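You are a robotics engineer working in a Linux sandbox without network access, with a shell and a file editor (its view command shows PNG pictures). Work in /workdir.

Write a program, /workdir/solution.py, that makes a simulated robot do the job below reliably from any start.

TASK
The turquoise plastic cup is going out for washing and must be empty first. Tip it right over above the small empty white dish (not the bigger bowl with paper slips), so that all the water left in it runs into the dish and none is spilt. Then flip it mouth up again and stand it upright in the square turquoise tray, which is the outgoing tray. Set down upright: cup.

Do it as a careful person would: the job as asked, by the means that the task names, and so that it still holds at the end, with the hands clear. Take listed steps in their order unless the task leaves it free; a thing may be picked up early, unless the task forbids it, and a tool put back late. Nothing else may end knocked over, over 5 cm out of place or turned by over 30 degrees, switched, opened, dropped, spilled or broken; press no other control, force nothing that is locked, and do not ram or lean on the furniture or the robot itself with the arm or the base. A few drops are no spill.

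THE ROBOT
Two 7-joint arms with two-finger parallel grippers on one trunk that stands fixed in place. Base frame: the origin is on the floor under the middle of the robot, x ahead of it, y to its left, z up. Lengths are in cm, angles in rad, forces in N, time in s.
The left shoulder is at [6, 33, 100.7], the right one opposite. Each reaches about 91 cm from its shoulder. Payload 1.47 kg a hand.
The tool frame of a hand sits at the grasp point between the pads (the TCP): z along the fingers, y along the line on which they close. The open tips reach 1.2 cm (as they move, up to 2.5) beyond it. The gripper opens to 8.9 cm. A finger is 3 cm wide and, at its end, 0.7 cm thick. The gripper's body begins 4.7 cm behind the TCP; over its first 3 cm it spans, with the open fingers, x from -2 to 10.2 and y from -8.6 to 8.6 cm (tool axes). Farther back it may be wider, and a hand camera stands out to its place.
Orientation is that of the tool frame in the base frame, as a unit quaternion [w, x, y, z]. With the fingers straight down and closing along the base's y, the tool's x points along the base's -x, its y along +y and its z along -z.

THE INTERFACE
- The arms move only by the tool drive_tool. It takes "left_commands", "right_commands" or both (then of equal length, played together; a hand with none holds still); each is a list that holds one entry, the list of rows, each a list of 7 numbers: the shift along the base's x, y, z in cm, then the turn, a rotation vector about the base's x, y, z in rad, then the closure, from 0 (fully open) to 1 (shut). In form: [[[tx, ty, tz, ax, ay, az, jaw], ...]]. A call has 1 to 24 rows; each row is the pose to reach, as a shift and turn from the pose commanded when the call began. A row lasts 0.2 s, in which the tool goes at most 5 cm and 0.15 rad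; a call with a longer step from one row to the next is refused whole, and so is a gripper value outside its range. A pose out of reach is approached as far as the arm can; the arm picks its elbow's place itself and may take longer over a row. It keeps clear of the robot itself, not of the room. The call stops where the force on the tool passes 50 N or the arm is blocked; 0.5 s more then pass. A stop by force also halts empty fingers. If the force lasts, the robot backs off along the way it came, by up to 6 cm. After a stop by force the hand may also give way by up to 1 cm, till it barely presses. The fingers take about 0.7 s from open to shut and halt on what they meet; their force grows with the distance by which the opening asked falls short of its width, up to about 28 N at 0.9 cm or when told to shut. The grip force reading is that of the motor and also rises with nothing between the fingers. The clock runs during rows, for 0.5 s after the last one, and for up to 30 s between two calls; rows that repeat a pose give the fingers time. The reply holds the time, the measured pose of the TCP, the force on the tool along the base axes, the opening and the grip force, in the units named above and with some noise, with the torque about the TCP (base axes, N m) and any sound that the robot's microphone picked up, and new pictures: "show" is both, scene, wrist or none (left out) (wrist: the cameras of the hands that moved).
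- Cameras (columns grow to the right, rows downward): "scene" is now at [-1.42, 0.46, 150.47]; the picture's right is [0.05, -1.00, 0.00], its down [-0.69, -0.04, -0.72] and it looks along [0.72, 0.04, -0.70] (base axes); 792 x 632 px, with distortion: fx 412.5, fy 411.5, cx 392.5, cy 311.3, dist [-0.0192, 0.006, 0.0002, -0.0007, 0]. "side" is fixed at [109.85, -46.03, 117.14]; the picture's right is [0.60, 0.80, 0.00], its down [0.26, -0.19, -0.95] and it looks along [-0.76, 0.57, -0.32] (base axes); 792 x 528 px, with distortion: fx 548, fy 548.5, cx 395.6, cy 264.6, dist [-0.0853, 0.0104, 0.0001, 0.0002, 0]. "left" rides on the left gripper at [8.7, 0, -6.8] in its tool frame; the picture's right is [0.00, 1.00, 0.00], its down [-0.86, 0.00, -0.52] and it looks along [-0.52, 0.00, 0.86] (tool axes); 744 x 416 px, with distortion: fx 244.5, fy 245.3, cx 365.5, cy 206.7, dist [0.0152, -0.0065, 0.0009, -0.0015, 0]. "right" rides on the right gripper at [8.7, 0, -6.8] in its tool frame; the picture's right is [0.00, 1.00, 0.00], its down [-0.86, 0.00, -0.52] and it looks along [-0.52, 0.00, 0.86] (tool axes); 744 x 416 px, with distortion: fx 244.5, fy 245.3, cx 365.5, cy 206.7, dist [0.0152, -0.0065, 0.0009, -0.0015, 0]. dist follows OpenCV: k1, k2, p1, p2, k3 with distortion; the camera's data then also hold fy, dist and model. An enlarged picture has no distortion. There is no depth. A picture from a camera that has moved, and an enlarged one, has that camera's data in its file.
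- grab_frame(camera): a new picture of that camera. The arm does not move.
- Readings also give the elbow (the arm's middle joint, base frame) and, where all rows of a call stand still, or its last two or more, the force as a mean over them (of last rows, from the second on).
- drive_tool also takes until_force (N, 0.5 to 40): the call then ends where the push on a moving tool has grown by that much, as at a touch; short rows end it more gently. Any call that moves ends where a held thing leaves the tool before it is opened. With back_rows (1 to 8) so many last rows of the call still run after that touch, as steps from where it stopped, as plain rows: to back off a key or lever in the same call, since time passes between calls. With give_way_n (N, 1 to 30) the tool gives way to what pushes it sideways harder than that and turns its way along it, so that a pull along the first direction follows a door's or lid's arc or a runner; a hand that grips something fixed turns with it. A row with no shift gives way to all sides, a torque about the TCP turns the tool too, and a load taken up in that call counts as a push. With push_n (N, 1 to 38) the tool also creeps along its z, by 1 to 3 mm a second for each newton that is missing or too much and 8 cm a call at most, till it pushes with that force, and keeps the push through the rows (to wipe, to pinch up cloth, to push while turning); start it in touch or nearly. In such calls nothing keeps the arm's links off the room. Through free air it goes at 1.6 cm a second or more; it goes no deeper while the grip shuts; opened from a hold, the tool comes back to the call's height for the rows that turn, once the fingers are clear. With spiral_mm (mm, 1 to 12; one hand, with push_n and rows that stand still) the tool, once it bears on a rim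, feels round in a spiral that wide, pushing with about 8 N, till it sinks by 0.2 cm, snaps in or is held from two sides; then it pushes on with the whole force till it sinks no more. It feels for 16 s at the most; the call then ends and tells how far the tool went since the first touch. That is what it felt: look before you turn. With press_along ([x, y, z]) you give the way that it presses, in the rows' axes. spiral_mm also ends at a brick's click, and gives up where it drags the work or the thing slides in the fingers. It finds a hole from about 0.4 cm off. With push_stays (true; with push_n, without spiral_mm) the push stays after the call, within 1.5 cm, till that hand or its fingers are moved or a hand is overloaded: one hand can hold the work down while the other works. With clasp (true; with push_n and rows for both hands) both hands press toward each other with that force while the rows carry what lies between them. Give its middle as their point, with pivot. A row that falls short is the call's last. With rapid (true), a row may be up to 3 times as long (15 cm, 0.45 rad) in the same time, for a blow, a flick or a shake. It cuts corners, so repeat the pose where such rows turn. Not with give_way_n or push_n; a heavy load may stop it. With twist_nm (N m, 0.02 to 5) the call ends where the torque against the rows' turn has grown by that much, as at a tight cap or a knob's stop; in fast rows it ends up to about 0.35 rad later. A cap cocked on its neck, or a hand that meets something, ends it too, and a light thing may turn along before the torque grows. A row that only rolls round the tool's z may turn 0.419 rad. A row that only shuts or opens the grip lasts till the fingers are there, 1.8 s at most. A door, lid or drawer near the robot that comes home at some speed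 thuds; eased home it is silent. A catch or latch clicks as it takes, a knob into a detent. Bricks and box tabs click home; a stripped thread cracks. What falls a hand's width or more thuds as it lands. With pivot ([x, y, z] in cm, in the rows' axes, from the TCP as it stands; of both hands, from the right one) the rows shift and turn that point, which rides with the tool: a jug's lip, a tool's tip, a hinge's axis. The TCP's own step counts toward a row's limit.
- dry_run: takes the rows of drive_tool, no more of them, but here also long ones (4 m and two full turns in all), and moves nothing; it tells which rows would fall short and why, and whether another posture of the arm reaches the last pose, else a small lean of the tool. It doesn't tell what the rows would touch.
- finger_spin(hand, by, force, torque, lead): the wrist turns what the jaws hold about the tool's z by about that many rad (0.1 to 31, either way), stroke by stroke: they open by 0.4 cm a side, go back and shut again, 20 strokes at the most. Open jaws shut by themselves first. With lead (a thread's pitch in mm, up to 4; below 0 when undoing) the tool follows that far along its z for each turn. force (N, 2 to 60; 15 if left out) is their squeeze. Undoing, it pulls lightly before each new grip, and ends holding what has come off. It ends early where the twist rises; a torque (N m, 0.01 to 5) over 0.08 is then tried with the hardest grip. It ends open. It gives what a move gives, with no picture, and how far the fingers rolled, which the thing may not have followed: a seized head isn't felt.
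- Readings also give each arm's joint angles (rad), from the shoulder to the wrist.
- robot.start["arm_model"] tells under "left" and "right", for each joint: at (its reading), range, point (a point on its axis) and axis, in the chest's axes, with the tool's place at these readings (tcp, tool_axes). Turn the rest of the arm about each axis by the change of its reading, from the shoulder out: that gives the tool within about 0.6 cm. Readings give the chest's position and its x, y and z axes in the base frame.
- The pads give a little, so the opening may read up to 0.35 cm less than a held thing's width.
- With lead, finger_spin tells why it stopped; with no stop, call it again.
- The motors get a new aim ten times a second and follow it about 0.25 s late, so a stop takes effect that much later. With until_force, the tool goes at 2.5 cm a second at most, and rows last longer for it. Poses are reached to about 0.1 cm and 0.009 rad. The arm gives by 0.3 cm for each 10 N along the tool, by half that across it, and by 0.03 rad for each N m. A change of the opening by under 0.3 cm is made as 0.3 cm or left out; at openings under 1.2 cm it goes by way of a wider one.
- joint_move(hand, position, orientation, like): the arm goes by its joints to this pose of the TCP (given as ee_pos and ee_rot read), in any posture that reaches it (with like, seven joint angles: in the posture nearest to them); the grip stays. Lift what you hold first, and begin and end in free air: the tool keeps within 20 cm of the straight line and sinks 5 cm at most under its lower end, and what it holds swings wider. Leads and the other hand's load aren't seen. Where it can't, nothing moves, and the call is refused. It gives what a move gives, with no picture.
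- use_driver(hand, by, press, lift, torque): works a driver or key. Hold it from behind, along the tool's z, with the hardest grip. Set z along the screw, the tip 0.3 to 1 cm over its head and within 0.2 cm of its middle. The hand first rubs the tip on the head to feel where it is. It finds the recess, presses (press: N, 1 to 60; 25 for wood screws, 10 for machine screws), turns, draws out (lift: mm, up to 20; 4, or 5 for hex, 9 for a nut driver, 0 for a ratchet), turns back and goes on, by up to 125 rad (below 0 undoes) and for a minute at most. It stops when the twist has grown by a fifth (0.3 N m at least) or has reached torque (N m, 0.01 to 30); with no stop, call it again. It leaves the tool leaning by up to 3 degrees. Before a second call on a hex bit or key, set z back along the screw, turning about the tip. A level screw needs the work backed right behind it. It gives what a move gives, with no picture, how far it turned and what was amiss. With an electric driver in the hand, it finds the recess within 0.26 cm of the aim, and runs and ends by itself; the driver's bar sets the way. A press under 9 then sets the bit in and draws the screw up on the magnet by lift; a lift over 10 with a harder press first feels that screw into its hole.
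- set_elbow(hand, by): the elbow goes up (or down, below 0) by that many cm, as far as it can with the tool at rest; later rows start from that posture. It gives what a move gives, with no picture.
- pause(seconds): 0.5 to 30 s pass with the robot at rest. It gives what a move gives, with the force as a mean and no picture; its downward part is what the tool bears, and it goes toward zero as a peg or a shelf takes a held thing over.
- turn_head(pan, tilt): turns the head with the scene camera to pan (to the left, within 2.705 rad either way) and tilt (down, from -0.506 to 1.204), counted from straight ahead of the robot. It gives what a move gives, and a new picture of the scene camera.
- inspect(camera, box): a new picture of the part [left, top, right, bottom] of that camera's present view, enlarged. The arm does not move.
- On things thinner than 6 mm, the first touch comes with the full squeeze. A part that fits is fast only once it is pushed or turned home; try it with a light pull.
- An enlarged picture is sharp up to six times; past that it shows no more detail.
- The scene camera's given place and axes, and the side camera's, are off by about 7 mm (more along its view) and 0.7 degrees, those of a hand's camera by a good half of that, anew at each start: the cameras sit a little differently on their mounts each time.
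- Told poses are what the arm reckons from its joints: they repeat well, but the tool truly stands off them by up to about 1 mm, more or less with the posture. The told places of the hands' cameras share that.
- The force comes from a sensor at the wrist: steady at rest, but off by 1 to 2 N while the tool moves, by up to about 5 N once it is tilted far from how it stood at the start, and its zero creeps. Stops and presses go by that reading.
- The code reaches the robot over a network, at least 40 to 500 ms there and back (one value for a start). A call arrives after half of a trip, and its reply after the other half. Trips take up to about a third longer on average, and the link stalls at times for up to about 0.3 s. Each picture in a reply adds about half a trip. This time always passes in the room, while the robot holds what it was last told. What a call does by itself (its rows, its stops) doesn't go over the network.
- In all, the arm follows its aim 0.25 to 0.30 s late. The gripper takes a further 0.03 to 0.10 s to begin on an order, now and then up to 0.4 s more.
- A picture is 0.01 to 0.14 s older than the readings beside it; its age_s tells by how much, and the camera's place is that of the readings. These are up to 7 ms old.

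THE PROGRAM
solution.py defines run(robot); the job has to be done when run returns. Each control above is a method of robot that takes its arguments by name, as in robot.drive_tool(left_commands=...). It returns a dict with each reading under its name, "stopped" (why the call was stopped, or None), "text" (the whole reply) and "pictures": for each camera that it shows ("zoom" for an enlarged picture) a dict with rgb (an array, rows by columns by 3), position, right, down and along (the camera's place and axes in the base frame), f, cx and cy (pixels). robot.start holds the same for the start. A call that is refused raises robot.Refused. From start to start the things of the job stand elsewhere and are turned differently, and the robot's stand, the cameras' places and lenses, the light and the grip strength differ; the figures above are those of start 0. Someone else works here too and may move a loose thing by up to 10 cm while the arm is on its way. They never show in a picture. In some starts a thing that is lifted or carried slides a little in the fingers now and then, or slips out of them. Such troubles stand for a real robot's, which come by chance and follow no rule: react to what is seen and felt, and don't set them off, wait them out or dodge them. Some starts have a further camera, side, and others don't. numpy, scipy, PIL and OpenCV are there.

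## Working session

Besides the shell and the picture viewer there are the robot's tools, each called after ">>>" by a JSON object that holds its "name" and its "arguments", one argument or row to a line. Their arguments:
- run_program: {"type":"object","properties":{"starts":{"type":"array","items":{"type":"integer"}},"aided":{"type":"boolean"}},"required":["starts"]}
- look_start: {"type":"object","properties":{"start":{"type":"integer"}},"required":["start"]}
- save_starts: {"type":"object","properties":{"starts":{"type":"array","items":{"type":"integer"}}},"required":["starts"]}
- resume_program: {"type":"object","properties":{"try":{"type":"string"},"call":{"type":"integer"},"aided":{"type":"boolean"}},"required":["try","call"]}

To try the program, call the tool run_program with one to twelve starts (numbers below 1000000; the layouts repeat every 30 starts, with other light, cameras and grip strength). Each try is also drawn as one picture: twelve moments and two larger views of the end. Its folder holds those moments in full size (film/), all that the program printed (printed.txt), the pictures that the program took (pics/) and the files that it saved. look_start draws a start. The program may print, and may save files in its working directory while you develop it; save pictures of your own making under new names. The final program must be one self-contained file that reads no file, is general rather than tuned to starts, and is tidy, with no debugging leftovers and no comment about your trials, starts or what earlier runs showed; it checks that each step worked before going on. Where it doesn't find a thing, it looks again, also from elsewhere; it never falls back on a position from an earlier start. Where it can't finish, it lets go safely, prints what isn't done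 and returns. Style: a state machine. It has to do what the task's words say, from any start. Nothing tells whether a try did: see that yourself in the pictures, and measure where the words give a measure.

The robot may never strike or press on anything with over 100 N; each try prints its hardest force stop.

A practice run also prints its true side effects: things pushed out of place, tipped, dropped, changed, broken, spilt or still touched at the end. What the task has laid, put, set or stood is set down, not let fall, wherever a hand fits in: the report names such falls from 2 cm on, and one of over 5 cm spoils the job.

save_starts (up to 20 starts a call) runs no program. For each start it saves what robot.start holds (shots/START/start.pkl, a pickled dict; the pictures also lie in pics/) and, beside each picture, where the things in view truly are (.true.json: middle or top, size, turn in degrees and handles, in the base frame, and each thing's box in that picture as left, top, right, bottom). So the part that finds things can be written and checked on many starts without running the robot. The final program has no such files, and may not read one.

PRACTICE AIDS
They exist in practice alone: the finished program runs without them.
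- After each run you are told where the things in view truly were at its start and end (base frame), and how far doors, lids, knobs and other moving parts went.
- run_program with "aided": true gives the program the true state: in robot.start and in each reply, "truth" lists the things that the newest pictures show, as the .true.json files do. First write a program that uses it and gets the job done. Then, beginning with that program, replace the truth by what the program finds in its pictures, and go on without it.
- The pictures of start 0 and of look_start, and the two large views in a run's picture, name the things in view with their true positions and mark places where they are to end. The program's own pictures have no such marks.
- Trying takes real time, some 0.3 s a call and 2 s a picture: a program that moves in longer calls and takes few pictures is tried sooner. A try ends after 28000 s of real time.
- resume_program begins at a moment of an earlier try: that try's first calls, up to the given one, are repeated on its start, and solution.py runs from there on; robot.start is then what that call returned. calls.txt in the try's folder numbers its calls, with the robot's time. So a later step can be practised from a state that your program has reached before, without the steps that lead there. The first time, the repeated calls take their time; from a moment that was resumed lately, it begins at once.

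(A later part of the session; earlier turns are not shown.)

View /workdir/pics/a.png

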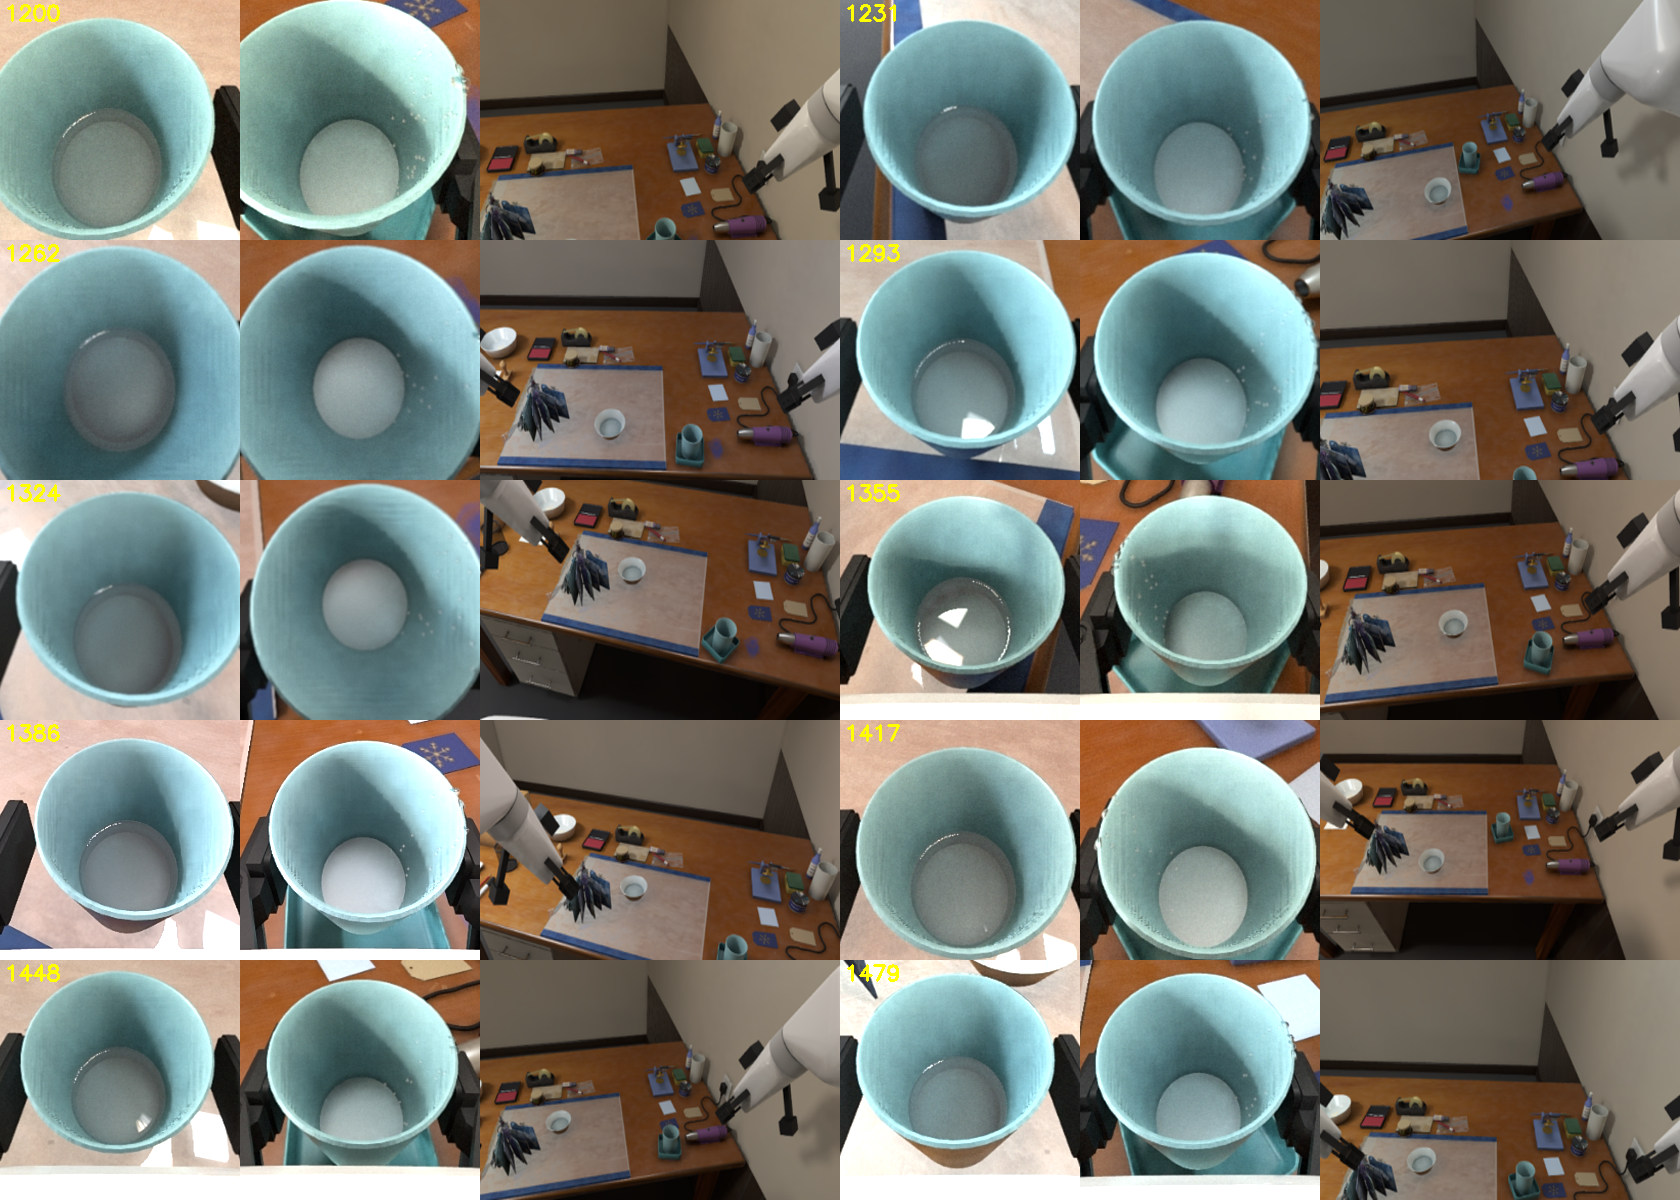

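>>> {"name": "run_program", "arguments": {
  "starts": [1510,1541,1572,1603,1634,1665,1696,1727,1758,1789]
}}

```text
start 1510: the program ran to its end; ended at 210 s after 84 calls; force stops 0; side effects: none; picture: runs/022_start1510/film.png
truly, at the start (base frame, cm): brush water cup middle [65.3, 6.7, 79.9], turned -1.0 degrees; white sorting dish middle [79.1, 15.5, 77.4], turned -142.0 degrees; scrap tray top [66.5, -31.4, 75.4], turned 114.0 degrees
truly, at the end (base frame, cm): brush water cup middle [66.3, -31.5, 79.7], turned -35.0 degrees; white sorting dish middle [79.1, 15.5, 77.4], turned -142.0 degrees; scrap tray top [66.5, -31.4, 75.4], turned 114.0 degrees
truly, parts that move: blue album back cover turns from 0 (shut) to 120 (open) degrees: 0 at the start, 0 to 0 on the way, 0 at the end; pocket album page turns from 0 (shut) to 120 (open) degrees: 0 at the start, 0 to 0 on the way, 0 at the end; pale blue album page turns from 0 (shut) to 120 (open) degrees: 0 at the start, 0 to 0 on the way, 0 at the end; teal album cover turns from 0 (shut) to 150 (open) degrees: -0 at the start, -0 to -0 on the way, -0 at the end; silver yarn wrap turns from 0 (shut) to 170 (open) degrees: 0 at the start, 0 to 0 on the way, 0 at the end; thick yarn strands turns from 0 (shut) to 170 (open) degrees: -0 at the start, -0 to -0 on the way, -0 at the end; upper yarn knot turns from 0 (shut) to 190 (open) degrees: 0 at the start, 0 to 0 on the way, 0 at the end; long yarn tassel turns from 0 (shut) to 190 (open) degrees: -0 at the start, -0 to -0 on the way, -0 at the end
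carry_to_tray: stopped in row 9 (right hand): the held thing left the tool; the commanded pose is now the measured one
recover: the cup has left the fingers
Done: the cup is empty and stands in the tray.

start 1541: the program ran to its end; ended at 113 s after 51 calls; force stops 0; side effects: none; picture: runs/022_start1541/film.png
truly, at the start (base frame, cm): brush water cup middle [73.4, 7.0, 79.9], turned 112.0 degrees; white sorting dish middle [76.9, 26.9, 77.4], turned -85.0 degrees; scrap tray top [61.5, -10.5, 75.4], turned -78.0 degrees; scrap tray middle [61.5, -10.5, 76.5], turned -78.0 degrees
truly, at the end (base frame, cm): brush water cup middle [61.6, -10.7, 79.7], turned 86.0 degrees; white sorting dish middle [76.9, 26.9, 77.4], turned -85.0 degrees; scrap tray top [61.5, -10.5, 75.4], turned -78.0 degrees; button middle [58.0, -41.0, 79.9], slid to -0.0 (shut 0.0, open 0.2); purple tasselled tag middle [61.0, 45.5, 83.2], turned -90.0 degrees; teal album cover middle [58.0, 49.2, 81.8], turned to -0.0 degrees (shut 0.0, open 150.0)
truly, parts that move: blue album back cover turns from 0 (shut) to 120 (open) degrees: 0 at the start, 0 to 0 on the way, 0 at the end; pale blue album page turns from 0 (shut) to 120 (open) degrees: 0 at the start, 0 to 0 on the way, 0 at the end; pocket album page turns from 0 (shut) to 120 (open) degrees: 0 at the start, 0 to 0 on the way, 0 at the end; silver yarn wrap turns from 0 (shut) to 170 (open) degrees: 0 at the start, 0 to 0 on the way, 0 at the end; thick yarn strands turns from 0 (shut) to 170 (open) degrees: -0 at the start, -0 to -0 on the way, -0 at the end; long yarn tassel turns from 0 (shut) to 190 (open) degrees: -0 at the start, -0 to -0 on the way, -0 at the end; upper yarn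 knot turns from 0 (shut) to 190 (open) degrees: 0 at the start, 0 to 0 on the way, 0 at the end; teal album cover turns from 0 (shut) to 150 (open) degrees: -0 at the start, -0 to -0 on the way, -0 at the end
Done: the cup is empty and stands in the tray.

start 1572: the program ran to its end; ended at 115 s after 48 calls; force stops 0; side effects: none; picture: runs/022_start1572/film.png
truly, at the start (base frame, cm): brush water cup middle [74.9, 0.6, 79.9], turned -66.0 degrees; white sorting dish middle [60.2, 0.5, 77.4], turned 145.0 degrees; scrap tray top [55.8, -22.4, 75.4], turned -90.0 degrees; scrap tray middle [55.8, -22.4, 76.5], turned -90.0 degrees; button middle [63.0, -46.0, 79.9], slid to -0.0 (shut 0.0, open 0.2)
truly, at the end (base frame, cm): brush water cup middle [55.8, -22.3, 79.7], turned -65.0 degrees; white sorting dish middle [60.2, 0.5, 77.4], turned 145.0 degrees; scrap tray top [55.8, -22.4, 75.4], turned -90.0 degrees
truly, parts that move: button slides from 0 (shut) to 2 (open) mm: -0 at the start, -0 to -0 on the way, -0 at the end; blue album back cover turns from 0 (shut) to 120 (open) degrees: 0 at the start, 0 to 0 on the way, 0 at the end; pale blue album page turns from 0 (shut) to 120 (open) degrees: 0 at the start, 0 to 0 on the way, 0 at the end; pocket album page turns from 0 (shut) to 120 (open) degrees: 0 at the start, 0 to 0 on the way, 0 at the end; silver yarn wrap turns from 0 (shut) to 170 (open) degrees: 0 at the start, 0 to 0 on the way, 0 at the end; thick yarn strands turns from 0 (shut) to 170 (open) degrees: -0 at the start, -0 to -0 on the way, -0 at the end; teal album cover turns from 0 (shut) to 150 (open) degrees: -0 at the start, -0 to -0 on the way, -0 at the end; long yarn tassel turns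 from 0 (shut) to 190 (open) degrees: -0 at the start, -0 to -0 on the way, -0 at the end
Done: the cup is empty and stands in the tray.

start 1603: the program ran to its end; ended at 109 s after 47 calls; force stops 0; side effects: none; picture: runs/022_start1603/film.png
truly, at the start (base frame, cm): brush water cup middle [60.7, 7.7, 79.9], turned -123.0 degrees; white sorting dish middle [90.7, 6.0, 77.4], turned 178.0 degrees; scrap tray top [63.8, -25.6, 75.4], turned -4.0 degrees; purple tasselled tag middle [71.0, 40.5, 83.2], turned -90.0 degrees; lilac vellum scrap middle [63.6, 39.3, 75.6], its own corners [[61.5, 41.3, 75.6], [62.9, 38.4, 75.6], [65.5, 36.7, 75.6], [64.4, 40.7, 75.6]], 100% lying open; teal album cover middle [68.0, 44.2, 81.8], turned to -0.0 degrees (shut 0.0, open 150.0)
truly, at the end (base frame, cm): brush water cup middle [63.7, -25.7, 79.7], turned -129.0 degrees; white sorting dish middle [90.7, 6.0, 77.4], turned 178.0 degrees; scrap tray top [63.8, -25.6, 75.4], turned -4.0 degrees
truly, parts that move: teal album cover turns from 0 (shut) to 150 (open) degrees: -0 at the start, -0 to -0 on the way, -0 at the end; blue album back cover turns from 0 (shut) to 120 (open) degrees: 0 at the start, 0 to 0 on the way, 0 at the end; pocket album page turns from 0 (shut) to 120 (open) degrees: 0 at the start, 0 to 0 on the way, 0 at the end; pale blue album page turns from 0 (shut) to 120 (open) degrees: 0 at the start, 0 to 0 on the way, 0 at the end; silver yarn wrap turns from 0 (shut) to 170 (open) degrees: 0 at the start, 0 to 0 on the way, 0 at the end; thick yarn strands turns from 0 (shut) to 170 (open) degrees: -0 at the start, -0 to -0 on the way, -0 at the end; long yarn tassel turns from 0 (shut) to 190 (open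) degrees: -0 at the start, -0 to -0 on the way, -0 at the end; upper yarn knot turns from 0 (shut) to 190 (open) degrees: 0 at the start, 0 to 0 on the way, 0 at the end
Done: the cup is empty and stands in the tray.

start 1634: the program ran to its end; ended at 211 s after 91 calls; force stops 0; side effects: none; picture: runs/022_start1634/film.png
truly, at the start (base frame, cm): brush water cup middle [55.3, 19.4, 79.9], turned -94.0 degrees; white sorting dish middle [86.3, 8.6, 77.4], turned 112.0 degrees; scrap tray top [60.4, -18.0, 75.4], turned 93.0 degrees; scrap tray middle [60.4, -18.0, 76.5], turned 93.0 degrees
truly, at the end (base frame, cm): brush water cup middle [60.2, -17.8, 79.7], turned -164.0 degrees; white sorting dish middle [86.3, 8.6, 77.4], turned 112.0 degrees; scrap tray top [60.4, -18.0, 75.4], turned 93.0 degrees
truly, parts that move: blue album back cover turns from 0 (shut) to 120 (open) degrees: 0 at the start, 0 to 0 on the way, 0 at the end; pale blue album page turns from 0 (shut) to 120 (open) degrees: 0 at the start, 0 to 0 on the way, 0 at the end; pocket album page turns from 0 (shut) to 120 (open) degrees: 0 at the start, 0 to 0 on the way, 0 at the end; silver yarn wrap turns from 0 (shut) to 170 (open) degrees: 0 at the start, 0 to 0 on the way, 0 at the end; thick yarn strands turns from 0 (shut) to 170 (open) degrees: -0 at the start, -0 to -0 on the way, -0 at the end; teal album cover turns from 0 (shut) to 150 (open) degrees: -0 at the start, -0 to -0 on the way, -0 at the end; long yarn tassel turns from 0 (shut) to 190 (open) degrees: -0 at the start, -0 to -0 on the way, -0 at the end; upper yarn knot turns from 0 (shut) to 190 (open) degrees: 0 at the start, 0 to 0 on the way, 0 at the end
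Done: the cup is empty and stands in the tray.

start 1665: the program ran to its end; ended at 116 s after 54 calls; force stops 0; side effects: none; picture: runs/022_start1665/film.png
truly, at the start (base frame, cm): brush water cup middle [34.2, 0.0, 79.9], turned 39.0 degrees; white sorting dish middle [36.7, 19.6, 77.4], turned -120.0 degrees; scrap tray top [74.0, -18.6, 75.4], turned -94.0 degrees; blue album back cover middle [45.7, 31.8, 81.4], turned to 0.0 degrees (shut 0.0, open 120.0); purple tasselled tag middle [41.0, 35.5, 83.2], turned -90.0 degrees; silver yarn wrap middle [47.9, 38.9, 86.0], turned to 0.0 degrees (shut 0.0, open 170.0); pale blue album page middle [44.4, 34.7, 81.3], turned to 0.0 degrees (shut 0.0, open 120.0); thick yarn strands middle [46.0, 39.5, 84.8], turned to -0.0 degrees (shut 0.0, open 170.0); pocket album page middle [41.1, 35.0, 80.7], turned to 0.0 degrees (shut 0.0, open 120.0); upper yarn knot middle [49.0, 40.6, 86.0], turned to 0.0 degrees (shut 0.0, open 190.0); long yarn tassel middle [48.1, 38.3, 83.0], turned to -0.0 degrees (shut 0.0, open 190.0); winter mini album middle [41.6, 38.3, 82.1], turned -90.0 degrees; teal album cover middle [37.9, 39.2, 81.8], turned to -0.0 degrees (shut 0.0, open 150.0); sheer ribbon end middle [50.9, 41.6, 83.5], its own corners [[50.8, 41.4, 85.6], [52.0, 42.1, 81.8], [50.9, 41.7, 81.5], [49.8, 41.2, 85.2]], 20% lying open; lilac vellum scrap middle [33.6, 34.3, 75.6], its own corners [[31.5, 36.3, 75.6], [32.9, 33.4, 75.6], [35.5, 31.7, 75.6], [34.3, 35.7, 75.6]], 100% lying open; round album tag middle [40.6, 42.9, 80.2], turned to 0.0 degrees (shut 0.0, open 150.0)
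truly, at the end (base frame, cm): brush water cup middle [74.3, -18.7, 79.7], turned -22.0 degrees; white sorting dish middle [36.7, 19.6, 77.4], turned -120.0 degrees; scrap tray top [74.0, -18.6, 75.4], turned -94.0 degrees; silver yarn wrap middle [47.9, 38.9, 86.0], turned to 0.0 degrees (shut 0.0, open 170.0); thick yarn strands middle [46.0, 39.5, 84.8], turned to -0.0 degrees (shut 0.0, open 170.0); upper yarn knot middle [49.0, 40.6, 86.0], turned to 0.0 degrees (shut 0.0, open 190.0); purple tasselled tag middle [41.0, 35.5, 83.2], turned -90.0 degrees; teal album cover middle [37.9, 39.2, 81.8], turned to -0.0 degrees (shut 0.0, open 150.0); winter mini album middle [41.6, 38.3, 82.1], turned -90.0 degrees; long yarn tassel middle [48.1, 38.3, 83.0], turned to -0.0 degrees (shut 0.0, open 190.0); pale blue album page middle [44.4, 34.7, 81.3], turned to 0.0 degrees (shut 0.0, open 120.0); blue album back cover middle [45.7, 31.8, 81.4], turned to 0.0 degrees (shut 0.0, open 120.0); pocket album page middle [41.1, 35.0, 80.7], turned to 0.0 degrees (shut 0.0, open 120.0); sheer ribbon end middle [50.9, 41.6, 83.5], its own corners [[50.8, 41.4, 85.6], [52.0, 42.1, 81.8], [50.9, 41.7, 81.5], [49.8, 41.2, 85.2]], 20% lying open; round album tag middle [40.6, 42.9, 80.2], turned to 0.0 degrees (shut 0.0, open 150.0); lilac vellum scrap middle [33.6, 34.3, 75.6], its own corners [[31.5, 36.3, 75.6], [32.9, 33.4, 75.6], [35.5, 31.7, 75.6], [34.3, 35.7, 75.6]], 100% lying open
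truly, parts that move: blue album back cover turns from 0 (shut) to 120 (open) degrees: 0 at the start, 0 to 0 on the way, 0 at the end; silver yarn wrap turns from 0 (shut) to 170 (open) degrees: 0 at the start, 0 to 0 on the way, 0 at the end; pale blue album page turns from 0 (shut) to 120 (open) degrees: 0 at the start, 0 to 0 on the way, 0 at the end; thick yarn strands turns from 0 (shut) to 170 (open) degrees: -0 at the start, -0 to -0 on the way, -0 at the end; pocket album page turns from 0 (shut) to 120 (open) degrees: 0 at the start, 0 to 0 on the way, 0 at the end; upper yarn knot turns from 0 (shut) to 190 (open) degrees: 0 at the start, 0 to 0 on the way, 0 at the end; long yarn tassel turns from 0 (shut) to 190 (open) degrees: -0 at the start, -0 to -0 on the way, -0 at the end; teal album cover turns from 0 (shut) to 150 (open) degrees: -0 at the start, -0 to -0 on the way, -0 at the end
Done: the cup is empty and stands in the tray.

start 1696: the program ran to its end; ended at 128 s after 48 calls; force stops 0; side effects: none; picture: runs/022_start1696/film.png
truly, at the start (base frame, cm): brush water cup middle [58.1, -4.9, 79.9], turned -35.0 degrees; white sorting dish middle [57.2, 9.7, 77.4], turned 61.0 degrees; scrap tray top [86.5, -18.8, 75.4], turned 11.0 degrees; lilac vellum scrap middle [58.6, 34.3, 75.6], its own corners [[56.5, 36.3, 75.6], [57.9, 33.4, 75.6], [60.5, 31.7, 75.6], [59.4, 35.7, 75.6]], 100% lying open; purple tasselled tag middle [66.0, 35.5, 83.2], turned -90.0 degrees
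truly, at the end (base frame, cm): brush water cup middle [86.1, -18.8, 79.7], turned -46.0 degrees; white sorting dish middle [57.2, 9.7, 77.4], turned 61.0 degrees; scrap tray top [86.5, -18.8, 75.4], turned 11.0 degrees; teal album cover middle [63.0, 39.2, 81.8], turned to -0.0 degrees (shut 0.0, open 150.0)
truly, parts that move: blue album back cover turns from 0 (shut) to 120 (open) degrees: 0 at the start, 0 to 0 on the way, 0 at the end; pale blue album page turns from 0 (shut) to 120 (open) degrees: 0 at the start, 0 to 0 on the way, 0 at the end; pocket album page turns from 0 (shut) to 120 (open) degrees: 0 at the start, 0 to 0 on the way, 0 at the end; silver yarn wrap turns from 0 (shut) to 170 (open) degrees: 0 at the start, 0 to 0 on the way, 0 at the end; thick yarn strands turns from 0 (shut) to 170 (open) degrees: -0 at the start, -0 to -0 on the way, -0 at the end; teal album cover turns from 0 (shut) to 150 (open) degrees: -0 at the start, -0 to -0 on the way, -0 at the end; upper yarn knot turns from 0 (shut) to 190 (open) degrees: 0 at the start, 0 to 0 on the way, 0 at the end; long yarn tassel turns from 0 (shut) to 190 (open) degrees: -0 at the start, -0 to -0 on the way, -0 at the end
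Done: the cup is empty and stands in the tray.

start 1727: the program ran to its end; ended at 114 s after 52 calls; force stops 0; side effects: none; picture: runs/022_start1727/film.png
truly, at the start (base frame, cm): brush water cup middle [68.1, -2.6, 79.9], turned -177.0 degrees; white sorting dish middle [60.4, 22.5, 77.4], turned -80.0 degrees; scrap tray top [54.1, -22.5, 75.4], turned 23.0 degrees; scrap tray middle [54.1, -22.5, 76.5], turned 23.0 degrees
truly, at the end (base frame, cm): brush water cup middle [53.9, -22.5, 79.7], turned 140.0 degrees; white sorting dish middle [60.4, 22.5, 77.4], turned -80.0 degrees; scrap tray top [54.1, -22.5, 75.4], turned 23.0 degrees; teal album cover middle [62.9, 39.2, 81.8], turned to -0.0 degrees (shut 0.0, open 150.0)
truly, parts that move: blue album back cover turns from 0 (shut) to 120 (open) degrees: 0 at the start, 0 to 0 on the way, 0 at the end; pale blue album page turns from 0 (shut) to 120 (open) degrees: 0 at the start, 0 to 0 on the way, 0 at the end; pocket album page turns from 0 (shut) to 120 (open) degrees: 0 at the start, 0 to 0 on the way, 0 at the end; silver yarn wrap turns from 0 (shut) to 170 (open) degrees: 0 at the start, 0 to 0 on the way, 0 at the end; thick yarn strands turns from 0 (shut) to 170 (open) degrees: -0 at the start, -0 to -0 on the way, -0 at the end; teal album cover turns from 0 (shut) to 150 (open) degrees: -0 at the start, -0 to -0 on the way, -0 at the end; upper yarn knot turns from 0 (shut) to 190 (open) degrees: 0 at the start, 0 to 0 on the way, 0 at the end; long yarn tassel turns from 0 (shut) to 190 (open) degrees: -0 at the start, -0 to -0 on the way, -0 at the end
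Done: the cup is empty and stands in the tray.

start 1758: the program ran to its end; ended at 122 s after 51 calls; force stops 0; side effects: none; picture: runs/022_start1758/film.png
truly, at the start (base frame, cm): brush water cup middle [56.5, 22.4, 79.9], turned -161.0 degrees; white sorting dish middle [89.6, 20.5, 77.4], turned -82.0 degrees; scrap tray top [61.4, -10.4, 75.4], turned -5.0 degrees; scrap tray middle [61.4, -10.4, 76.5], turned -5.0 degrees
truly, at the end (base frame, cm): brush water cup middle [61.2, -10.1, 79.7], turned 135.0 degrees; white sorting dish middle [89.6, 20.5, 77.4], turned -82.0 degrees; scrap tray top [61.4, -10.4, 75.4], turned -5.0 degrees
truly, parts that move: blue album back cover turns from 0 (shut) to 120 (open) degrees: 0 at the start, 0 to 0 on the way, 0 at the end; pale blue album page turns from 0 (shut) to 120 (open) degrees: 0 at the start, 0 to 0 on the way, 0 at the end; pocket album page turns from 0 (shut) to 120 (open) degrees: 0 at the start, 0 to 0 on the way, 0 at the end; silver yarn wrap turns from 0 (shut) to 170 (open) degrees: 0 at the start, 0 to 0 on the way, 0 at the end; thick yarn strands turns from 0 (shut) to 170 (open) degrees: -0 at the start, -0 to -0 on the way, -0 at the end; teal album cover turns from 0 (shut) to 150 (open) degrees: -0 at the start, -0 to -0 on the way, -0 at the end; long yarn tassel turns from 0 (shut) to 190 (open) degrees: -0 at the start, -0 to -0 on the way, -0 at the end; upper yarn knot turns from 0 (shut) to 190 (open) degrees: 0 at the start, 0 to 0 on the way, 0 at the end
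Done: the cup is empty and stands in the tray.

start 1789: the program ran to its end; ended at 109 s after 48 calls; force stops 0; side effects: none; picture: runs/022_start1789/film.png
truly, at the start (base frame, cm): brush water cup middle [68.5, 15.9, 79.9], turned -130.0 degrees; white sorting dish middle [82.0, 17.3, 77.4], turned -100.0 degrees; scrap tray top [59.8, -18.3, 75.4], turned -147.0 degrees
truly, at the end (base frame, cm): brush water cup middle [59.6, -18.3, 79.7], turned -157.0 degrees; white sorting dish middle [82.0, 17.3, 77.4], turned -100.0 degrees; scrap tray top [59.8, -18.3, 75.4], turned -147.0 degrees
truly, parts that move: blue album back cover turns from 0 (shut) to 120 (open) degrees: 0 at the start, 0 to 0 on the way, 0 at the end; pocket album page turns from 0 (shut) to 120 (open) degrees: 0 at the start, 0 to 0 on the way, 0 at the end; pale blue album page turns from 0 (shut) to 120 (open) degrees: 0 at the start, 0 to 0 on the way, 0 at the end; teal album cover turns from 0 (shut) to 150 (open) degrees: -0 at the start, -0 to -0 on the way, -0 at the end; silver yarn wrap turns from 0 (shut) to 170 (open) degrees: 0 at the start, 0 to 0 on the way, 0 at the end; thick yarn strands turns from 0 (shut) to 170 (open) degrees: -0 at the start, -0 to -0 on the way, -0 at the end; long yarn tassel turns from 0 (shut) to 190 (open) degrees: -0 at the start, -0 to -0 on the way, -0 at the end; upper yarn knot turns from 0 (shut) to 190 (open) degrees: 0 at the start, 0 to 0 on the way, 0 at the end
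Done: the cup is empty and stands in the tray.
```

```bash
cd /workdir; python3 - <<'EOF'
import cv2,numpy as np
a=[cv2.imread(f'runs/022_start{s}/film.png')[:600] for s in (1510,1634)]
cv2.imwrite('pics/a.png',np.vstack(a))
EOF
awk '{printf "%s ", substr($4,1,5)}' runs/022_start1634/calls.txt; echo; ls runs/022_start1634/pics | grep png | tr '\n' ' '
```

```text
grab_ grab_ joint joint grab_ grab_ joint joint grab_ grab_ grab_ joint joint grab_ grab_ drive grab_ drive drive grab_ drive drive drive grab_ drive drive grab_ grab_ grab_ grab_ drive grab_ grab_ drive drive drive drive drive pause drive drive drive grab_ grab_ drive grab_ drive drive drive drive drive drive joint joint grab_ joint joint grab_ grab_ drive grab_ grab_ grab_ drive joint joint joint joint grab_ grab_ drive grab_ drive drive grab_ drive drive drive grab_ drive grab_ grab_ drive drive drive drive drive drive joint joint grab_ 
000_left.png 000_right.png 000_scene.png 000_side.png 001_left.png 002_right.png 005_left.png 007_right.png 012_left.png 013_right.png 014_scene.png 018_left.png 019_right.png 022_left.png 025_left.png 031_left.png 035_left.png 036_right.png 038_left.png 039_right.png 041_left.png 042_right.png 057_left.png 058_right.png 061_left.png 072_left.png 076_left.png 077_right.png 079_left.png 080_right.png 082_scene.png 089_right.png 090_left.png 092_right.png 096_right.png 100_right.png 103_right.png 104_left.png 114_right.png 
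```

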